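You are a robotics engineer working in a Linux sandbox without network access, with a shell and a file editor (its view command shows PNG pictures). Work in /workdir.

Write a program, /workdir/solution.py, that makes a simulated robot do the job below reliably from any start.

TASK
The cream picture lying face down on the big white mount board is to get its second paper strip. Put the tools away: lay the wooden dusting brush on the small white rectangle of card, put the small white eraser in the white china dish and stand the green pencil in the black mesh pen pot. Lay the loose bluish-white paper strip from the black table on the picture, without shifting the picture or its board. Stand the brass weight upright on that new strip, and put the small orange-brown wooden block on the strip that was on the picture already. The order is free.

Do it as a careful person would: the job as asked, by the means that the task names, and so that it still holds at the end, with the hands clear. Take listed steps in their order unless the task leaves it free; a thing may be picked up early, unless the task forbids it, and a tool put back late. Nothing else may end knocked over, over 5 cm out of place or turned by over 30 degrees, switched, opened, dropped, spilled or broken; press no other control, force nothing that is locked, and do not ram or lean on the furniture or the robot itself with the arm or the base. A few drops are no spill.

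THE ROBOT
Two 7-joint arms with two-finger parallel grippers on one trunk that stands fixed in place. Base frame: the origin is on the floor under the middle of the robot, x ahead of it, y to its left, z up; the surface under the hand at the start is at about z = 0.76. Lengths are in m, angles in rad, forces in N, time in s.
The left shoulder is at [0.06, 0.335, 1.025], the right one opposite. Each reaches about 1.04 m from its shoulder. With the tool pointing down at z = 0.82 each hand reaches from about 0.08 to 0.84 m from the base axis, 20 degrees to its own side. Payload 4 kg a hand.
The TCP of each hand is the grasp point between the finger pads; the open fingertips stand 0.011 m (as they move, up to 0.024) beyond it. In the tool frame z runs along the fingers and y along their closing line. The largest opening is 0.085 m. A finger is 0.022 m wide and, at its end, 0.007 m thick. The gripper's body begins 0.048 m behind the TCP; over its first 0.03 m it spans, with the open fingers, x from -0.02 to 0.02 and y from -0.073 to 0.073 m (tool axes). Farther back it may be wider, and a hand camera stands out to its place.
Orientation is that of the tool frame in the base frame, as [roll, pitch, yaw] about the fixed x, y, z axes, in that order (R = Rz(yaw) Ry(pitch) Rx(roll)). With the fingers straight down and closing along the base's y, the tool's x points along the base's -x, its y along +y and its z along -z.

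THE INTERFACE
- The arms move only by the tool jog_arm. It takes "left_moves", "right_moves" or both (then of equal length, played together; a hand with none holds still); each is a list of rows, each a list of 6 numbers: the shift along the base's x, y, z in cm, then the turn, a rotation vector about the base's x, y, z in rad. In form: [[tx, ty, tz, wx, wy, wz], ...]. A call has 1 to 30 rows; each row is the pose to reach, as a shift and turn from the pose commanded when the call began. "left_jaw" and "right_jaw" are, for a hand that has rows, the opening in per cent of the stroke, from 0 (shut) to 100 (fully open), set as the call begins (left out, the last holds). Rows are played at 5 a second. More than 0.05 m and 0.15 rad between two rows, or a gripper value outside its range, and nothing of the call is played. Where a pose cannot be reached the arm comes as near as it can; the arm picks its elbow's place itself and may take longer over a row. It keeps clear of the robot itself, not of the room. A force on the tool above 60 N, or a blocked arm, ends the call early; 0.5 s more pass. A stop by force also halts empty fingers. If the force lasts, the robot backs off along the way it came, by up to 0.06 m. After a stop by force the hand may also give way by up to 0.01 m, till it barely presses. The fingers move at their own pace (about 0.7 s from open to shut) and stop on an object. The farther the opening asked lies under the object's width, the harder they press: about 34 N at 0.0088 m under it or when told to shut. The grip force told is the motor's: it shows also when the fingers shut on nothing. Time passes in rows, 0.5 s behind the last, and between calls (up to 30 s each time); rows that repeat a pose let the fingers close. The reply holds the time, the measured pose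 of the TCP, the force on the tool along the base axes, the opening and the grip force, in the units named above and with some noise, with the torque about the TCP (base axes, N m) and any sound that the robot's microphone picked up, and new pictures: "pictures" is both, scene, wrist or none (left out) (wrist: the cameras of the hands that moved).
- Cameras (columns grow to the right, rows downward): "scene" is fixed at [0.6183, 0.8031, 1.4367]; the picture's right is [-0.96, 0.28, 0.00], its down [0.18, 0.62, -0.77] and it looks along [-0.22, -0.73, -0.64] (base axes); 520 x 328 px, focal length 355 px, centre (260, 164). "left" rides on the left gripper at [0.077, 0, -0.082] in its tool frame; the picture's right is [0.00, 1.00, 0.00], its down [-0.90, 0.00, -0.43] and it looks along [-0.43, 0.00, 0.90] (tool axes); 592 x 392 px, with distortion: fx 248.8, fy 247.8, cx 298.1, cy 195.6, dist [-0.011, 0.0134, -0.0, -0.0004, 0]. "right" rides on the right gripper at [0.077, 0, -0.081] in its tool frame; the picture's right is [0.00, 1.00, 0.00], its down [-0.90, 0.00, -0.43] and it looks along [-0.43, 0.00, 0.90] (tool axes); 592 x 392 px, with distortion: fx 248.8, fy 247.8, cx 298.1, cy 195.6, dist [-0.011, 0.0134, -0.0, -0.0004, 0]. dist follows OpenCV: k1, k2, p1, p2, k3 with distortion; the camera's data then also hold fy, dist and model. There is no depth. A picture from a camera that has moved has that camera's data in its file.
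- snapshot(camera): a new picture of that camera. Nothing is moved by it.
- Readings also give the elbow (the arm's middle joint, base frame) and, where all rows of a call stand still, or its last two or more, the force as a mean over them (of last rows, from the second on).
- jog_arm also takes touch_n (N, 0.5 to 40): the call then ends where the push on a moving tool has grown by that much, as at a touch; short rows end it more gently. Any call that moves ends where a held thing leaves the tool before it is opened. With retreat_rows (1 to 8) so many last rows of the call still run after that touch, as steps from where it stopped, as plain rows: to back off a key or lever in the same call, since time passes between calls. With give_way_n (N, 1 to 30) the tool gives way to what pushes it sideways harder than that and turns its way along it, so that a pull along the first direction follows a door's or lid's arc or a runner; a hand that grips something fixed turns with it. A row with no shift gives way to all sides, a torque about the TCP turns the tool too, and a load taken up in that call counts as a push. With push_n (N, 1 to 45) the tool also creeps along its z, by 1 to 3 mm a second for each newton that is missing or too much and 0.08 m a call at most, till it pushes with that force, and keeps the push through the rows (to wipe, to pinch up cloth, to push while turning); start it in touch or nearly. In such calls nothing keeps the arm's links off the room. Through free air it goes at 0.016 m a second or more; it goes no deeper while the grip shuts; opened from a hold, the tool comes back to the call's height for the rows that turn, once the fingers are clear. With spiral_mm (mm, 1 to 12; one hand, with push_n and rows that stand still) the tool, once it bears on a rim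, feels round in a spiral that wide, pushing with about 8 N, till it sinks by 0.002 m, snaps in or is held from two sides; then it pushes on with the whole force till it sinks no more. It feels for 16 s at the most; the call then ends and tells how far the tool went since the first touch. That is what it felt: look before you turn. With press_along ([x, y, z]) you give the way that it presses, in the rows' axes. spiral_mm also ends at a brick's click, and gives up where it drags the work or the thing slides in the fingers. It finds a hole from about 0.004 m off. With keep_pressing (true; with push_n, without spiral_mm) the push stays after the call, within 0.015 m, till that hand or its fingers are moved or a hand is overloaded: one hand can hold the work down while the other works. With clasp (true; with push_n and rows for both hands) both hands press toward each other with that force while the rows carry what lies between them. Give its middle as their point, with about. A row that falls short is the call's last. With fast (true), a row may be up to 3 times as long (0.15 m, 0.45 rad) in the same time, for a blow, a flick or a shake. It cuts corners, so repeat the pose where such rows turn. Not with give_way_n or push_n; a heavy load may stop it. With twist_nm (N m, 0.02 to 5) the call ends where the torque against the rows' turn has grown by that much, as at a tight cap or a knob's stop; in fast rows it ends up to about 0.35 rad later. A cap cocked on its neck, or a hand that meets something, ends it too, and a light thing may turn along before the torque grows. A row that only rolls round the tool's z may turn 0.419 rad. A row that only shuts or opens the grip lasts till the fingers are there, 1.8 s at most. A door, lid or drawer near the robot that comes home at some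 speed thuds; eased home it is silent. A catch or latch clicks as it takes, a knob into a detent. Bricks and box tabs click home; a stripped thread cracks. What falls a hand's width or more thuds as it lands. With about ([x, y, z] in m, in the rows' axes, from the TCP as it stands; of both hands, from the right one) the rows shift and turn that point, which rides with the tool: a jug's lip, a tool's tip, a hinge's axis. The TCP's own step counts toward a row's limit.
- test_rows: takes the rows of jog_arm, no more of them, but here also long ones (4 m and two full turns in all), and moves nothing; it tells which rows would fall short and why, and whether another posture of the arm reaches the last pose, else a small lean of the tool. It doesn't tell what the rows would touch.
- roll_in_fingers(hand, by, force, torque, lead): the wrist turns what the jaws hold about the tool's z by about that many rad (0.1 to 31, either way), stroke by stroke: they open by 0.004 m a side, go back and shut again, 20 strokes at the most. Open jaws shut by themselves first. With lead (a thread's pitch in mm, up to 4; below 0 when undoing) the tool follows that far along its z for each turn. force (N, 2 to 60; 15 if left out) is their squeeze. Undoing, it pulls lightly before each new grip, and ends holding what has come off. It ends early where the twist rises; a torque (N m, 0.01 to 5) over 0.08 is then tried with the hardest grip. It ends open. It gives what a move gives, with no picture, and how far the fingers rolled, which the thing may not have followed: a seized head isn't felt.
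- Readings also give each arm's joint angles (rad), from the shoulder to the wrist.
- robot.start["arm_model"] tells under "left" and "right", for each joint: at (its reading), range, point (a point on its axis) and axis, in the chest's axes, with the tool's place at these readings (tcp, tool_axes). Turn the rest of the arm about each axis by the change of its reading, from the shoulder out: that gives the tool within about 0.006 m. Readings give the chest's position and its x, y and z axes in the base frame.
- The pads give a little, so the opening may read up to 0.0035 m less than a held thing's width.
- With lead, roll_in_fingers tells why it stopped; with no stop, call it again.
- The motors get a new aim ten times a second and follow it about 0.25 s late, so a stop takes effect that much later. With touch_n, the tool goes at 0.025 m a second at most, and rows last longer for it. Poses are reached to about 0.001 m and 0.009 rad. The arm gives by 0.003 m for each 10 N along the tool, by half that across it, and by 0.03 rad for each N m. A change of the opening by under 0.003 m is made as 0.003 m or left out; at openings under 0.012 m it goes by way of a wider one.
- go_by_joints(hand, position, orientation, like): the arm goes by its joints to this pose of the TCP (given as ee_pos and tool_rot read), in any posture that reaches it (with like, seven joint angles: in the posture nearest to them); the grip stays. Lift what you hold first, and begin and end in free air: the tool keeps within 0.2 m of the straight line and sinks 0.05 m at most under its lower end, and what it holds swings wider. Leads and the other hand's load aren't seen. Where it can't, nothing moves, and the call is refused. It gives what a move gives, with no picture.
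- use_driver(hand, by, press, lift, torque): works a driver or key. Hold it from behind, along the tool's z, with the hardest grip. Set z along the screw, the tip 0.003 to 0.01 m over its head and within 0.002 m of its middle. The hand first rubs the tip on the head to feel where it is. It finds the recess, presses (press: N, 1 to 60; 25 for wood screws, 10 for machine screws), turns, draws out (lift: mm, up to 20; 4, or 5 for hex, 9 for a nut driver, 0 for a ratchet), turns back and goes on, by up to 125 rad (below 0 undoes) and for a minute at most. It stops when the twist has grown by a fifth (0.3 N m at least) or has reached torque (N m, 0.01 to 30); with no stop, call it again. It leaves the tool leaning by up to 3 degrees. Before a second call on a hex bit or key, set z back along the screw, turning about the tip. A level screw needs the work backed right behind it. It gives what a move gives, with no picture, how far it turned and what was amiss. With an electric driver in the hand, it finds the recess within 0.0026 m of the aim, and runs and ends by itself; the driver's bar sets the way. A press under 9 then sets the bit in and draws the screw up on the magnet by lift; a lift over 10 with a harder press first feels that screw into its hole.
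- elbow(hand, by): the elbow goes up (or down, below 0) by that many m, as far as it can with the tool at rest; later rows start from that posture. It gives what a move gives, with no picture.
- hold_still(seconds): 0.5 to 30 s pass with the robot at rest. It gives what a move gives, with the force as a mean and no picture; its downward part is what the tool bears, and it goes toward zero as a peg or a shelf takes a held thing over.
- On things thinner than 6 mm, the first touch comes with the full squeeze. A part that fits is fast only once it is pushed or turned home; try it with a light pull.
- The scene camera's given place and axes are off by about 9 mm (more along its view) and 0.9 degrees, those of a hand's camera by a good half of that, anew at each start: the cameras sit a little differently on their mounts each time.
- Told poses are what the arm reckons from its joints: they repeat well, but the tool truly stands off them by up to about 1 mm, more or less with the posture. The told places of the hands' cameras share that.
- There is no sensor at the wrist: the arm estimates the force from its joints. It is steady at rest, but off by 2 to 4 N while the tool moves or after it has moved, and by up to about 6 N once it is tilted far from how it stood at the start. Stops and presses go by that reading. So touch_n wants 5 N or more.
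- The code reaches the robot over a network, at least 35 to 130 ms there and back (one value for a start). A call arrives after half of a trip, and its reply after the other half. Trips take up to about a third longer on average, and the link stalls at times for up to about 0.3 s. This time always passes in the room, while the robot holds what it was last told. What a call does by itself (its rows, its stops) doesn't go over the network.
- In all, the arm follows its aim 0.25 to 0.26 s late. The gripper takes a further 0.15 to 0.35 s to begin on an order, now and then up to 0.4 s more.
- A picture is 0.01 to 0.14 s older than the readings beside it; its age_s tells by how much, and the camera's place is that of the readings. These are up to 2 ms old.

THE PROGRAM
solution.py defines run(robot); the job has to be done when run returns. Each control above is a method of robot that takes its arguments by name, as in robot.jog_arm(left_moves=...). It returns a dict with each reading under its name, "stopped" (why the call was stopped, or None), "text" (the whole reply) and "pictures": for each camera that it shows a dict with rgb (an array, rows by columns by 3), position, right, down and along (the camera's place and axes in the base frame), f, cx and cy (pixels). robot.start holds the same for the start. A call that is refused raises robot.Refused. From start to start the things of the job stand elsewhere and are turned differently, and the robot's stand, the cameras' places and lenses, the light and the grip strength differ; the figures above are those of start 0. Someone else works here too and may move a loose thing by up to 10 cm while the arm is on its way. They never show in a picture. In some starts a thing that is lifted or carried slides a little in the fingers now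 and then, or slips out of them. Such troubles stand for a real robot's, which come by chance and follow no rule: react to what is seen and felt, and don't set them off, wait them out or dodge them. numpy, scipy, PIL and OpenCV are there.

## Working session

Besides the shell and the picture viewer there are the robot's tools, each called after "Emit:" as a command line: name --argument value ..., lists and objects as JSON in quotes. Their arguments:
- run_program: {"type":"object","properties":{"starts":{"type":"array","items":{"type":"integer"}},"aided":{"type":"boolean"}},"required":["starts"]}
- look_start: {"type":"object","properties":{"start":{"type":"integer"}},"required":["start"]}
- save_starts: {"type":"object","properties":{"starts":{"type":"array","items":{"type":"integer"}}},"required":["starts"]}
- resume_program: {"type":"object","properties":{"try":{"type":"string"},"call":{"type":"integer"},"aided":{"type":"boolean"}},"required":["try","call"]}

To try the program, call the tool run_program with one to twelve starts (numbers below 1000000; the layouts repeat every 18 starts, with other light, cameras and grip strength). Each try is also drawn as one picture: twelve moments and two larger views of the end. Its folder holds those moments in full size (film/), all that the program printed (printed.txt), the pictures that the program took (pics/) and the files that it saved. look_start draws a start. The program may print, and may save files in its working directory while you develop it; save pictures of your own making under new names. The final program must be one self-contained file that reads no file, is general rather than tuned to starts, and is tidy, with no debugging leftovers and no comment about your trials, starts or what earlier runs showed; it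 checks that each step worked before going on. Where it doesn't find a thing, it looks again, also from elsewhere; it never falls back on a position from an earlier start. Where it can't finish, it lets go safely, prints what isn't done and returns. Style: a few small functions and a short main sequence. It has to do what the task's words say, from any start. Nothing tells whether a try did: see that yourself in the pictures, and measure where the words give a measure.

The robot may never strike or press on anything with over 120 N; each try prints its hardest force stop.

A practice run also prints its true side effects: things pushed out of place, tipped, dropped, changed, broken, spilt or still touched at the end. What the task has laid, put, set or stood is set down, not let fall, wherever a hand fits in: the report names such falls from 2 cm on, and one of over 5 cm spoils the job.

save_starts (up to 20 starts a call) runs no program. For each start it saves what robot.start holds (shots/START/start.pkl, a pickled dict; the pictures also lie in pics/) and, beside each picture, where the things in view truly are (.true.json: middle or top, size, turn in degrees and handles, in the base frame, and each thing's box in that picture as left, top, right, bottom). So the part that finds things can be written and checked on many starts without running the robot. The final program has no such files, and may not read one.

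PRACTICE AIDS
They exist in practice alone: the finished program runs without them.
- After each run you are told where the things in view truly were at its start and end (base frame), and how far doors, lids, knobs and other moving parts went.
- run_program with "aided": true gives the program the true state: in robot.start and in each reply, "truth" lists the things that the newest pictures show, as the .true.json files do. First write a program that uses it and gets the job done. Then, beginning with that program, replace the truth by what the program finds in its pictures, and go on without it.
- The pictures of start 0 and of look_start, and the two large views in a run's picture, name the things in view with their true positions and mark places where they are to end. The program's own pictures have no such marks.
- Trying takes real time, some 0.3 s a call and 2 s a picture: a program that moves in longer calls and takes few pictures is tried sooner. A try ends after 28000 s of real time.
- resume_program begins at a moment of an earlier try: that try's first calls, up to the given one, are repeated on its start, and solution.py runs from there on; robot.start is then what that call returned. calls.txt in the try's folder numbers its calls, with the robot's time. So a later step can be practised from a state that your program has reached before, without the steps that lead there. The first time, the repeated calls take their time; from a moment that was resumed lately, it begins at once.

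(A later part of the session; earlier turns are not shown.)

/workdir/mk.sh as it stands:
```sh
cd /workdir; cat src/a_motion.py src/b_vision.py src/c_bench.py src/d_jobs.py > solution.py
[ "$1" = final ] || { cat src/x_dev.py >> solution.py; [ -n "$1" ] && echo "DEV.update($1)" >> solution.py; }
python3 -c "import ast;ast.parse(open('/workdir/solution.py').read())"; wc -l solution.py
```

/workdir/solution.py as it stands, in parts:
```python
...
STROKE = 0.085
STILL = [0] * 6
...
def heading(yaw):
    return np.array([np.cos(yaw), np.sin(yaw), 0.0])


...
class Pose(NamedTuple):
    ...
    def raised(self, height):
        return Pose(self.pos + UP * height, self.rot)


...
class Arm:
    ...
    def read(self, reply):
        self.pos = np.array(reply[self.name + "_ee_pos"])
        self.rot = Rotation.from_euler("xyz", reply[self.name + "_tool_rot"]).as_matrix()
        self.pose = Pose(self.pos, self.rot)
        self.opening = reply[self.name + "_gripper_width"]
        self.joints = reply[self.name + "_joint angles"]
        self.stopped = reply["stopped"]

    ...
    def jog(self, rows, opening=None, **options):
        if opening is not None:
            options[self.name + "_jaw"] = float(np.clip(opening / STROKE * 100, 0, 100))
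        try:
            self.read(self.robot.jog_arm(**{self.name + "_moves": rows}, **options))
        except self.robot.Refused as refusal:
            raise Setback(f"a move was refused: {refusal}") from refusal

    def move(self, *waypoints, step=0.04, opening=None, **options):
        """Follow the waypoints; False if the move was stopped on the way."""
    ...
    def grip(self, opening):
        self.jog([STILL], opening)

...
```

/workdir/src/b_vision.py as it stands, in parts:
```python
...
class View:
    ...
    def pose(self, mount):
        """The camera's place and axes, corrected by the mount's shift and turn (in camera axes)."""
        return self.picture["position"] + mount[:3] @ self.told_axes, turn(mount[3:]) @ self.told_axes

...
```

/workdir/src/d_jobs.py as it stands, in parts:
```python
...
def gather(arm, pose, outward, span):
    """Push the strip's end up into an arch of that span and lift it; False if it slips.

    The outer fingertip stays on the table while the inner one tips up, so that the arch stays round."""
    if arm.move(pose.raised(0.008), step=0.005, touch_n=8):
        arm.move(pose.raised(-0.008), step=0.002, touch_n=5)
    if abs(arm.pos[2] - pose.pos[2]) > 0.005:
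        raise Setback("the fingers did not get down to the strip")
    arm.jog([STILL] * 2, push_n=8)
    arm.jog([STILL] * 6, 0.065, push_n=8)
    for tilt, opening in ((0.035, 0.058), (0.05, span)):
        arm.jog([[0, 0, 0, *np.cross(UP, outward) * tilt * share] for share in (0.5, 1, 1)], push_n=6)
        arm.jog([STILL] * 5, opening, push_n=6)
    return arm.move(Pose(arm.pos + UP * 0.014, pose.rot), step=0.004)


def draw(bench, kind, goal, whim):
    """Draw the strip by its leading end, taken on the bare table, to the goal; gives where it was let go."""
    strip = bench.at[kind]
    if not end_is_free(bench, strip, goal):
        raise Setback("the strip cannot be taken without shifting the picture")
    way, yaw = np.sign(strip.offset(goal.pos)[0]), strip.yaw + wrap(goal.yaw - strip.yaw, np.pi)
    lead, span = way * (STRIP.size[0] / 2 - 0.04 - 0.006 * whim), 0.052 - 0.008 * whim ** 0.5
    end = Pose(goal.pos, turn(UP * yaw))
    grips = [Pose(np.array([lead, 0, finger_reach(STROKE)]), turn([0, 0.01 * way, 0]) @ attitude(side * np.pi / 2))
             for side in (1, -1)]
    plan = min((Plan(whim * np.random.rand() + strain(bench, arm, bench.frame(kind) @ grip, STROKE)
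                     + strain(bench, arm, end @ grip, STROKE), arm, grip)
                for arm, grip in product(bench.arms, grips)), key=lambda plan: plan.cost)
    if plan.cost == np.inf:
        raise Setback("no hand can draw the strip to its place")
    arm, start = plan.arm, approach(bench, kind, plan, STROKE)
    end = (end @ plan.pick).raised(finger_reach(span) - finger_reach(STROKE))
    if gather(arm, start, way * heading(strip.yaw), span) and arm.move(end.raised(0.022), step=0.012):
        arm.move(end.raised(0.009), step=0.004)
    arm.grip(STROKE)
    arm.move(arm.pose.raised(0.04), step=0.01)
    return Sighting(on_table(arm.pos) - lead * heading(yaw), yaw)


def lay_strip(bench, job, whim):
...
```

Emit:
run_program --starts '[4,45,50]' --aided true

```text
start 4: the program ran to its end; ended at 262 s after 141 calls; force stops 0; side effects: none; picture: runs/036_start4/film.png
truly, at the start (base frame, m): flat dusting brush middle [0.308, 0.27, 0.765], turned 0.0 degrees; mount board offcut middle [0.775, 0.299, 0.761], turned 149.0 degrees; eraser middle [0.328, 0.205, 0.767], turned 57.0 degrees; white china dish middle [0.4, -0.419, 0.781], turned 97.0 degrees; green pencil middle [0.572, 0.24, 0.764], turned 108.0 degrees; pen pot middle [0.711, 0.067, 0.809], turned -81.0 degrees; paper strip middle [0.33, -0.18, 0.76], its own corners [[0.302, -0.032, 0.76], [0.312, -0.329, 0.76], [0.358, -0.328, 0.761], [0.348, -0.031, 0.761]], 100% lying open; watercolour picture middle [0.375, 0.221, 0.761], its own corners [[0.287, 0.359, 0.762], [0.298, 0.076, 0.762], [0.462, 0.082, 0.762], [0.451, 0.365, 0.762]], 100% lying open; brass paper weight middle [0.432, -0.129, 0.782], turned 2.0 degrees; pine offcut middle [0.594, -0.012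, 0.767], turned -87.0 degrees; picture's paper strip middle [0.432, 0.231, 0.762], its own corners [[0.403, 0.378, 0.763], [0.415, 0.081, 0.763], [0.461, 0.083, 0.762], [0.449, 0.38, 0.762]], 100% lying open; white mount board middle [0.376, 0.218, 0.761], turned -88.0 degrees; left turn button middle [0.653, -0.081, 0.792], turned to 0.0 degrees (shut 0.0, open 90.0); near turn button middle [0.541, -0.283, 0.792], turned to 0.0 degrees (shut 0.0, open 90.0); filler sheet middle [0.665, -0.271, 0.785], its own corners [[0.57, -0.116, 0.785], [0.57, -0.426, 0.785], [0.76, -0.426, 0.785], [0.76, -0.116, 0.785]], 100% lying open; white window mat middle [0.665, -0.271, 0.784], turned -90.0 degrees
truly, at the end (base frame, m): flat dusting brush middle [0.308, 0.27, 0.765], turned 0.0 degrees; mount board offcut middle [0.775, 0.299, 0.761], turned 149.0 degrees; eraser middle [0.328, 0.205, 0.767], turned 57.0 degrees; white china dish middle [0.4, -0.419, 0.781], turned 97.0 degrees; green pencil middle [0.572, 0.24, 0.764], turned 108.0 degrees; pen pot middle [0.711, 0.067, 0.809], turned -81.0 degrees; paper strip middle [0.33, -0.197, 0.761], its own corners [[0.299, -0.051, 0.76], [0.314, -0.346, 0.76], [0.361, -0.344, 0.76], [0.345, -0.048, 0.76]], 100% lying open; watercolour picture middle [0.375, 0.221, 0.761], its own corners [[0.287, 0.359, 0.762], [0.298, 0.076, 0.762], [0.462, 0.082, 0.762], [0.451, 0.365, 0.762]], 100% lying open; brass paper weight middle [0.432, -0.129, 0.782], turned 2.0 degrees; pine offcut middle [0.594, -0.012, 0.767], turned -87.0 degrees; picture's paper strip middle [0.432, 0.231, 0.762], its own corners [[0.403, 0.378, 0.763], [0.415, 0.081, 0.763], [0.461, 0.083, 0.762], [0.449, 0.38, 0.762]], 100% lying open; near turn button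 middle [0.541, -0.283, 0.792], turned to 0.0 degrees (shut 0.0, open 90.0); bone folder middle [0.325, -0.7, 0.763], turned 78.0 degrees; filler sheet middle [0.665, -0.271, 0.785], its own corners [[0.57, -0.116, 0.785], [0.57, -0.426, 0.785], [0.76, -0.426, 0.785], [0.76, -0.116, 0.785]], 100% lying open; white window mat middle [0.665, -0.271, 0.784], turned -90.0 degrees; pine picture frame middle [0.665, -0.271, 0.775], turned -90.0 degrees
truly, parts that move: left turn button turns from 0 (shut) to 90 (open) degrees: 0 at the start, 0 to 0 on the way, 0 at the end; near turn button turns from 0 (shut) to 90 (open) degrees: 0 at the start, 0 to 0 on the way, 0 at the end; right turn button turns from 0 (shut) to 90 (open) degrees: 0 at the start, 0 to 0 on the way, 0 at the end
+1 24/278 25/276 w54 d32 27/270 29/270 w53 d83 OK rel 2/297
-1 24/278 24/277 w55 d18 27/271 28/271 w53 d72 OK rel 2/297
+1 25/277 25/277 w55 d35 29/271 30/270 w53 d81 OK rel 3/296
-1 24/278 25/276 w55 d34 27/272 28/272 w53 d77 OK rel 3/297
+1 25/276 26/276 w55 d35 29/270 30/271 w52 d79 OK rel 3/297
-1 24/278 24/278 w57 d23 26/274 28/273 w51 d67 OK rel 3/297
+1 26/276 27/275 w56 d32 29/272 29/272 w53 d81 OK rel 3/297
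-1 24/279 24/278 w56 d23 27/272 28/270 w51 d69 OK rel 3/297
+1 25/276 26/276 w57 d28 28/272 24/280 w52 d79 SLIP rel 4/297
-1 25/275 25/276 w56 d25 27/272 28/272 w52 d70 OK rel 4/296

start 45: the program ran to its end; ended at 260 s after 143 calls; force stops 0; side effects: none; picture: runs/036_start45/film.png
truly, at the start (base frame, m): flat dusting brush middle [0.308, 0.27, 0.765], turned 0.0 degrees; mount board offcut middle [0.764, 0.229, 0.761], turned 61.0 degrees; eraser middle [0.348, 0.174, 0.767], turned 56.0 degrees; white china dish middle [0.363, -0.47, 0.781], turned 96.0 degrees; green pencil middle [0.634, 0.39, 0.764], turned -5.0 degrees; pen pot middle [0.723, 0.018, 0.809], turned 134.0 degrees; paper strip middle [0.33, -0.18, 0.76], its own corners [[0.302, -0.032, 0.76], [0.312, -0.329, 0.76], [0.358, -0.328, 0.761], [0.348, -0.031, 0.761]], 100% lying open; watercolour picture middle [0.375, 0.22, 0.761], its own corners [[0.287, 0.359, 0.762], [0.298, 0.076, 0.762], [0.462, 0.082, 0.762], [0.451, 0.365, 0.762]], 100% lying open; brass paper weight middle [0.609, 0.096, 0.782], turned 39.0 degrees; pine offcut middle [0.4, -0.02, 0.767], turned -94.0 degrees; picture's paper strip middle [0.432, 0.23, 0.762], its own corners [[0.403, 0.378, 0.763], [0.415, 0.081, 0.763], [0.462, 0.083, 0.762], [0.449, 0.38, 0.762]], 100% lying open; white mount board middle [0.376, 0.218, 0.761], turned -88.0 degrees; near turn button middle [0.54, -0.283, 0.792], turned to 0.0 degrees (shut 0.0, open 90.0); left turn button middle [0.653, -0.081, 0.792], turned to 0.0 degrees (shut 0.0, open 90.0); filler sheet middle [0.665, -0.271, 0.785], its own corners [[0.57, -0.116, 0.785], [0.57, -0.426, 0.785], [0.76, -0.426, 0.785], [0.76, -0.116,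 0.785]], 100% lying open; white window mat middle [0.665, -0.271, 0.784], turned -90.0 degrees
truly, at the end (base frame, m): flat dusting brush middle [0.308, 0.27, 0.765], turned 0.0 degrees; mount board offcut middle [0.764, 0.229, 0.761], turned 61.0 degrees; eraser middle [0.348, 0.174, 0.767], turned 56.0 degrees; white china dish middle [0.363, -0.47, 0.781], turned 96.0 degrees; green pencil middle [0.634, 0.39, 0.764], turned -5.0 degrees; pen pot middle [0.723, 0.018, 0.809], turned 134.0 degrees; paper strip middle [0.329, -0.197, 0.761], its own corners [[0.299, -0.049, 0.76], [0.312, -0.346, 0.76], [0.359, -0.344, 0.761], [0.346, -0.047, 0.76]], 100% lying open; watercolour picture middle [0.375, 0.22, 0.761], its own corners [[0.287, 0.359, 0.762], [0.298, 0.076, 0.762], [0.462, 0.082, 0.762], [0.451, 0.365, 0.762]], 100% lying open; brass paper weight middle [0.609, 0.096, 0.782], turned 39.0 degrees; pine offcut middle [0.4, -0.02, 0.767], turned -94.0 degrees; picture's paper strip middle [0.432, 0.23, 0.762], its own corners [[0.403, 0.378, 0.763], [0.415, 0.081, 0.763], [0.462, 0.083, 0.762], [0.449, 0.38, 0.762]], 100% lying open; near turn button middle [0.54, -0.283, 0.792], turned to 0.0 degrees (shut 0.0, open 90.0); bone folder middle [0.325, -0.7, 0.763], turned 78.0 degrees; filler sheet middle [0.665, -0.271, 0.785], its own corners [[0.57, -0.116, 0.785], [0.57, -0.426, 0.785], [0.76, -0.426, 0.785], [0.76, -0.116, 0.785]], 100% lying open; white window mat middle [0.665, -0.271, 0.784], turned -90.0 degrees; pine picture frame middle [0.665, -0.271, 0.775], turned -90.0 degrees
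truly, parts that move: near turn button turns from 0 (shut) to 90 (open) degrees: 0 at the start, 0 to 0 on the way, 0 at the end; left turn button turns from 0 (shut) to 90 (open) degrees: 0 at the start, 0 to 0 on the way, 0 at the end; right turn button turns from 0 (shut) to 90 (open) degrees: 0 at the start, 0 to 0 on the way, 0 at the end
+1 24/279 25/280 w57 d35 28/273 28/273 w53 d88 OK rel 2/297
-1 23/280 23/279 w57 d25 27/273 28/273 w53 d69 OK rel 2/297
+1 23/280 24/280 w57 d28 27/274 29/271 w52 d83 OK rel 2/297
-1 23/280 24/279 w57 d21 27/274 28/273 w53 d63 OK rel 2/297
+1 23/280 24/280 w57 d28 27/273 27/274 w53 d90 OK rel 2/296
-1 23/279 24/279 w57 d20 27/274 28/273 w53 d77 OK rel 2/297
+1 24/278 24/279 w57 d37 27/273 28/273 w53 d82 OK rel 2/297
-1 23/279 24/278 w57 d20 27/273 28/273 w54 d72 OK rel 2/297
+1 23/280 24/280 w57 d26 27/274 23/282 w53 d83 OK rel 2/297
-1 23/280 23/279 w57 d25 27/274 27/273 w52 d68 OK rel 2/297

start 50: the program ran to its end; ended at 249 s after 143 calls; force stops 0; side effects: none; picture: runs/036_start50/film.png
truly, at the start (base frame, m): flat dusting brush middle [0.358, 0.42, 0.765], turned 0.0 degrees; mount board offcut middle [0.828, 0.417, 0.761], turned -155.0 degrees; eraser middle [0.387, 0.277, 0.767], turned -68.0 degrees; white china dish middle [0.481, -0.173, 0.781], turned -91.0 degrees; green pencil middle [0.598, 0.495, 0.764], turned -112.0 degrees; pen pot middle [0.827, 0.241, 0.809], turned -170.0 degrees; paper strip middle [0.38, -0.03, 0.76], its own corners [[0.352, 0.118, 0.76], [0.362, -0.179, 0.76], [0.408, -0.178, 0.761], [0.398, 0.119, 0.761]], 100% lying open; watercolour picture middle [0.425, 0.37, 0.761], its own corners [[0.337, 0.509, 0.762], [0.348, 0.226, 0.762],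 [0.512, 0.232, 0.762], [0.501, 0.515, 0.762]], 100% lying open; brass paper weight middle [0.521, 0.111, 0.782], turned 84.0 degrees; pine offcut middle [0.667, 0.333, 0.767], turned 103.0 degrees; picture's paper strip middle [0.482, 0.38, 0.762], its own corners [[0.453, 0.528, 0.763], [0.465, 0.231, 0.763], [0.512, 0.233, 0.762], [0.499, 0.53, 0.762]], 100% lying open; near turn button middle [0.591, -0.133, 0.792], turned to 0.0 degrees (shut 0.0, open 90.0); white mount board middle [0.426, 0.368, 0.761], turned -88.0 degrees; left turn button middle [0.703, 0.069, 0.792], turned to 0.0 degrees (shut 0.0, open 90.0); third length of tape middle [0.464, 0.692, 0.775], its own corners [[0.45, 0.701, 0.761], [0.481, 0.69, 0.761], [0.481, 0.691, 0.79], [0.45, 0.7, 0.79]], 18% lying open
truly, at the end (base frame, m): flat dusting brush middle [0.358, 0.42, 0.765], turned 0.0 degrees; mount board offcut middle [0.828, 0.417, 0.761], turned -155.0 degrees; eraser middle [0.387, 0.277, 0.767], turned -68.0 degrees; white china dish middle [0.481, -0.173, 0.781], turned -91.0 degrees; green pencil middle [0.598, 0.495, 0.764], turned -112.0 degrees; pen pot middle [0.827, 0.241, 0.809], turned -170.0 degrees; paper strip middle [0.379, -0.047, 0.761], its own corners [[0.35, 0.101, 0.76], [0.362, -0.196, 0.76], [0.409, -0.194, 0.76], [0.396, 0.102, 0.76]], 100% lying open; watercolour picture middle [0.425, 0.37, 0.761], its own corners [[0.337, 0.509, 0.762], [0.348, 0.226, 0.762], [0.512, 0.232, 0.762], [0.501, 0.515, 0.762]], 100% lying open; brass paper weight middle [0.521, 0.111, 0.782], turned 84.0 degrees; pine offcut middle [0.667, 0.333, 0.767], turned 103.0 degrees; picture's paper strip middle [0.482, 0.38, 0.762], its own corners [[0.453, 0.528, 0.763], [0.465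, 0.231, 0.763], [0.512, 0.233, 0.762], [0.499, 0.53, 0.762]], 100% lying open; near turn button middle [0.591, -0.133, 0.792], turned to 0.0 degrees (shut 0.0, open 90.0); bone folder middle [0.375, -0.55, 0.763], turned 78.0 degrees; filler sheet middle [0.715, -0.121, 0.785], its own corners [[0.62, 0.034, 0.785], [0.62, -0.276, 0.785], [0.81, -0.276, 0.785], [0.81, 0.034, 0.785]], 100% lying open; white window mat middle [0.715, -0.121, 0.784], turned -90.0 degrees; pine picture frame middle [0.715, -0.121, 0.775], turned -90.0 degrees
truly, parts that move: near turn button turns from 0 (shut) to 90 (open) degrees: 0 at the start, 0 to 0 on the way, 0 at the end; left turn button turns from 0 (shut) to 90 (open) degrees: 0 at the start, 0 to 0 on the way, 0 at the end
+1 23/282 24/280 w58 d35 27/275 28/273 w53 d88 OK rel 2/297
-1 23/279 23/279 w58 d20 26/275 27/275 w53 d77 OK rel 2/296
+1 24/279 24/279 w57 d39 27/272 29/271 w53 d84 OK rel 3/297
-1 24/280 24/279 w57 d27 27/273 28/273 w54 d77 OK rel 3/297
+1 24/280 25/280 w58 d39 28/274 29/273 w53 d90 OK rel 3/297
-1 24/280 24/279 w57 d21 27/274 27/273 w54 d72 OK rel 3/297
+1 24/279 25/280 w56 d32 26/276 27/276 w53 d79 OK rel 4/297
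-1 23/279 24/278 w57 d21 27/274 27/273 w54 d70 OK rel 4/296
+1 24/279 25/279 w60 d42 27/276 29/273 w53 d83 OK rel 4/297
-1 24/280 24/280 w57 d25 27/274 27/273 w54 d70 OK rel 4/297
```

```bash
cd /workdir; python3 - <<'E'
s=open('src/d_jobs.py').read()
def rep(a,b):
    global s
    assert s.count(a)==1,a
    s=s.replace(a,b)
rep("arm.jog([STILL] * 6, 0.065, push_n=8)","arm.jog([STILL] * 6, 0.063, push_n=8)")
rep("((0.035, 0.058), (0.05, span))","((0.032, 0.057), (0.052, span))")
rep("for share in (0.5, 1, 1)], push_n=6)","for share in (0.5, 1, 1)], push_n=7)")
rep("arm.jog([STILL] * 5, opening, push_n=6)","arm.jog([STILL] * 5, opening, push_n=7)")
rep("0.052 - 0.008 * whim ** 0.5","0.0525 - 0.008 * whim ** 0.5")
rep('''    if gather(arm, start, way * heading(strip.yaw), span) and arm.move(end.raised(0.022), step=0.012):
        arm.move(end.raised(0.009), step=0.004)
    arm.grip(STROKE)
    arm.move(arm.pose.raised(0.04), step=0.01)
''','''    try:
        if gather(arm, start, way * heading(strip.yaw), span) and arm.move(end.raised(0.022), step=0.012):
            arm.move(end.raised(0.009), step=0.004)
    finally:
        arm.grip(STROKE)
        arm.move(arm.pose.raised(0.04), step=0.01)
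''')
open('src/d_jobs.py','w').write(s)
E
bash mk.sh final; rm -rf old/src_v6; cp -r src old/src_v6; awk 'length>120' solution.py; python3 -m pyflakes solution.py 2>&1 | head; grep -n "open(\|truth\|pickle\|DEV" solution.py; md5sum solution.py
```

```text
1043 solution.py
python3.13: No module named pyflakes
7986fafc603a5102b60334eb7cd61e3d  solution.py
```

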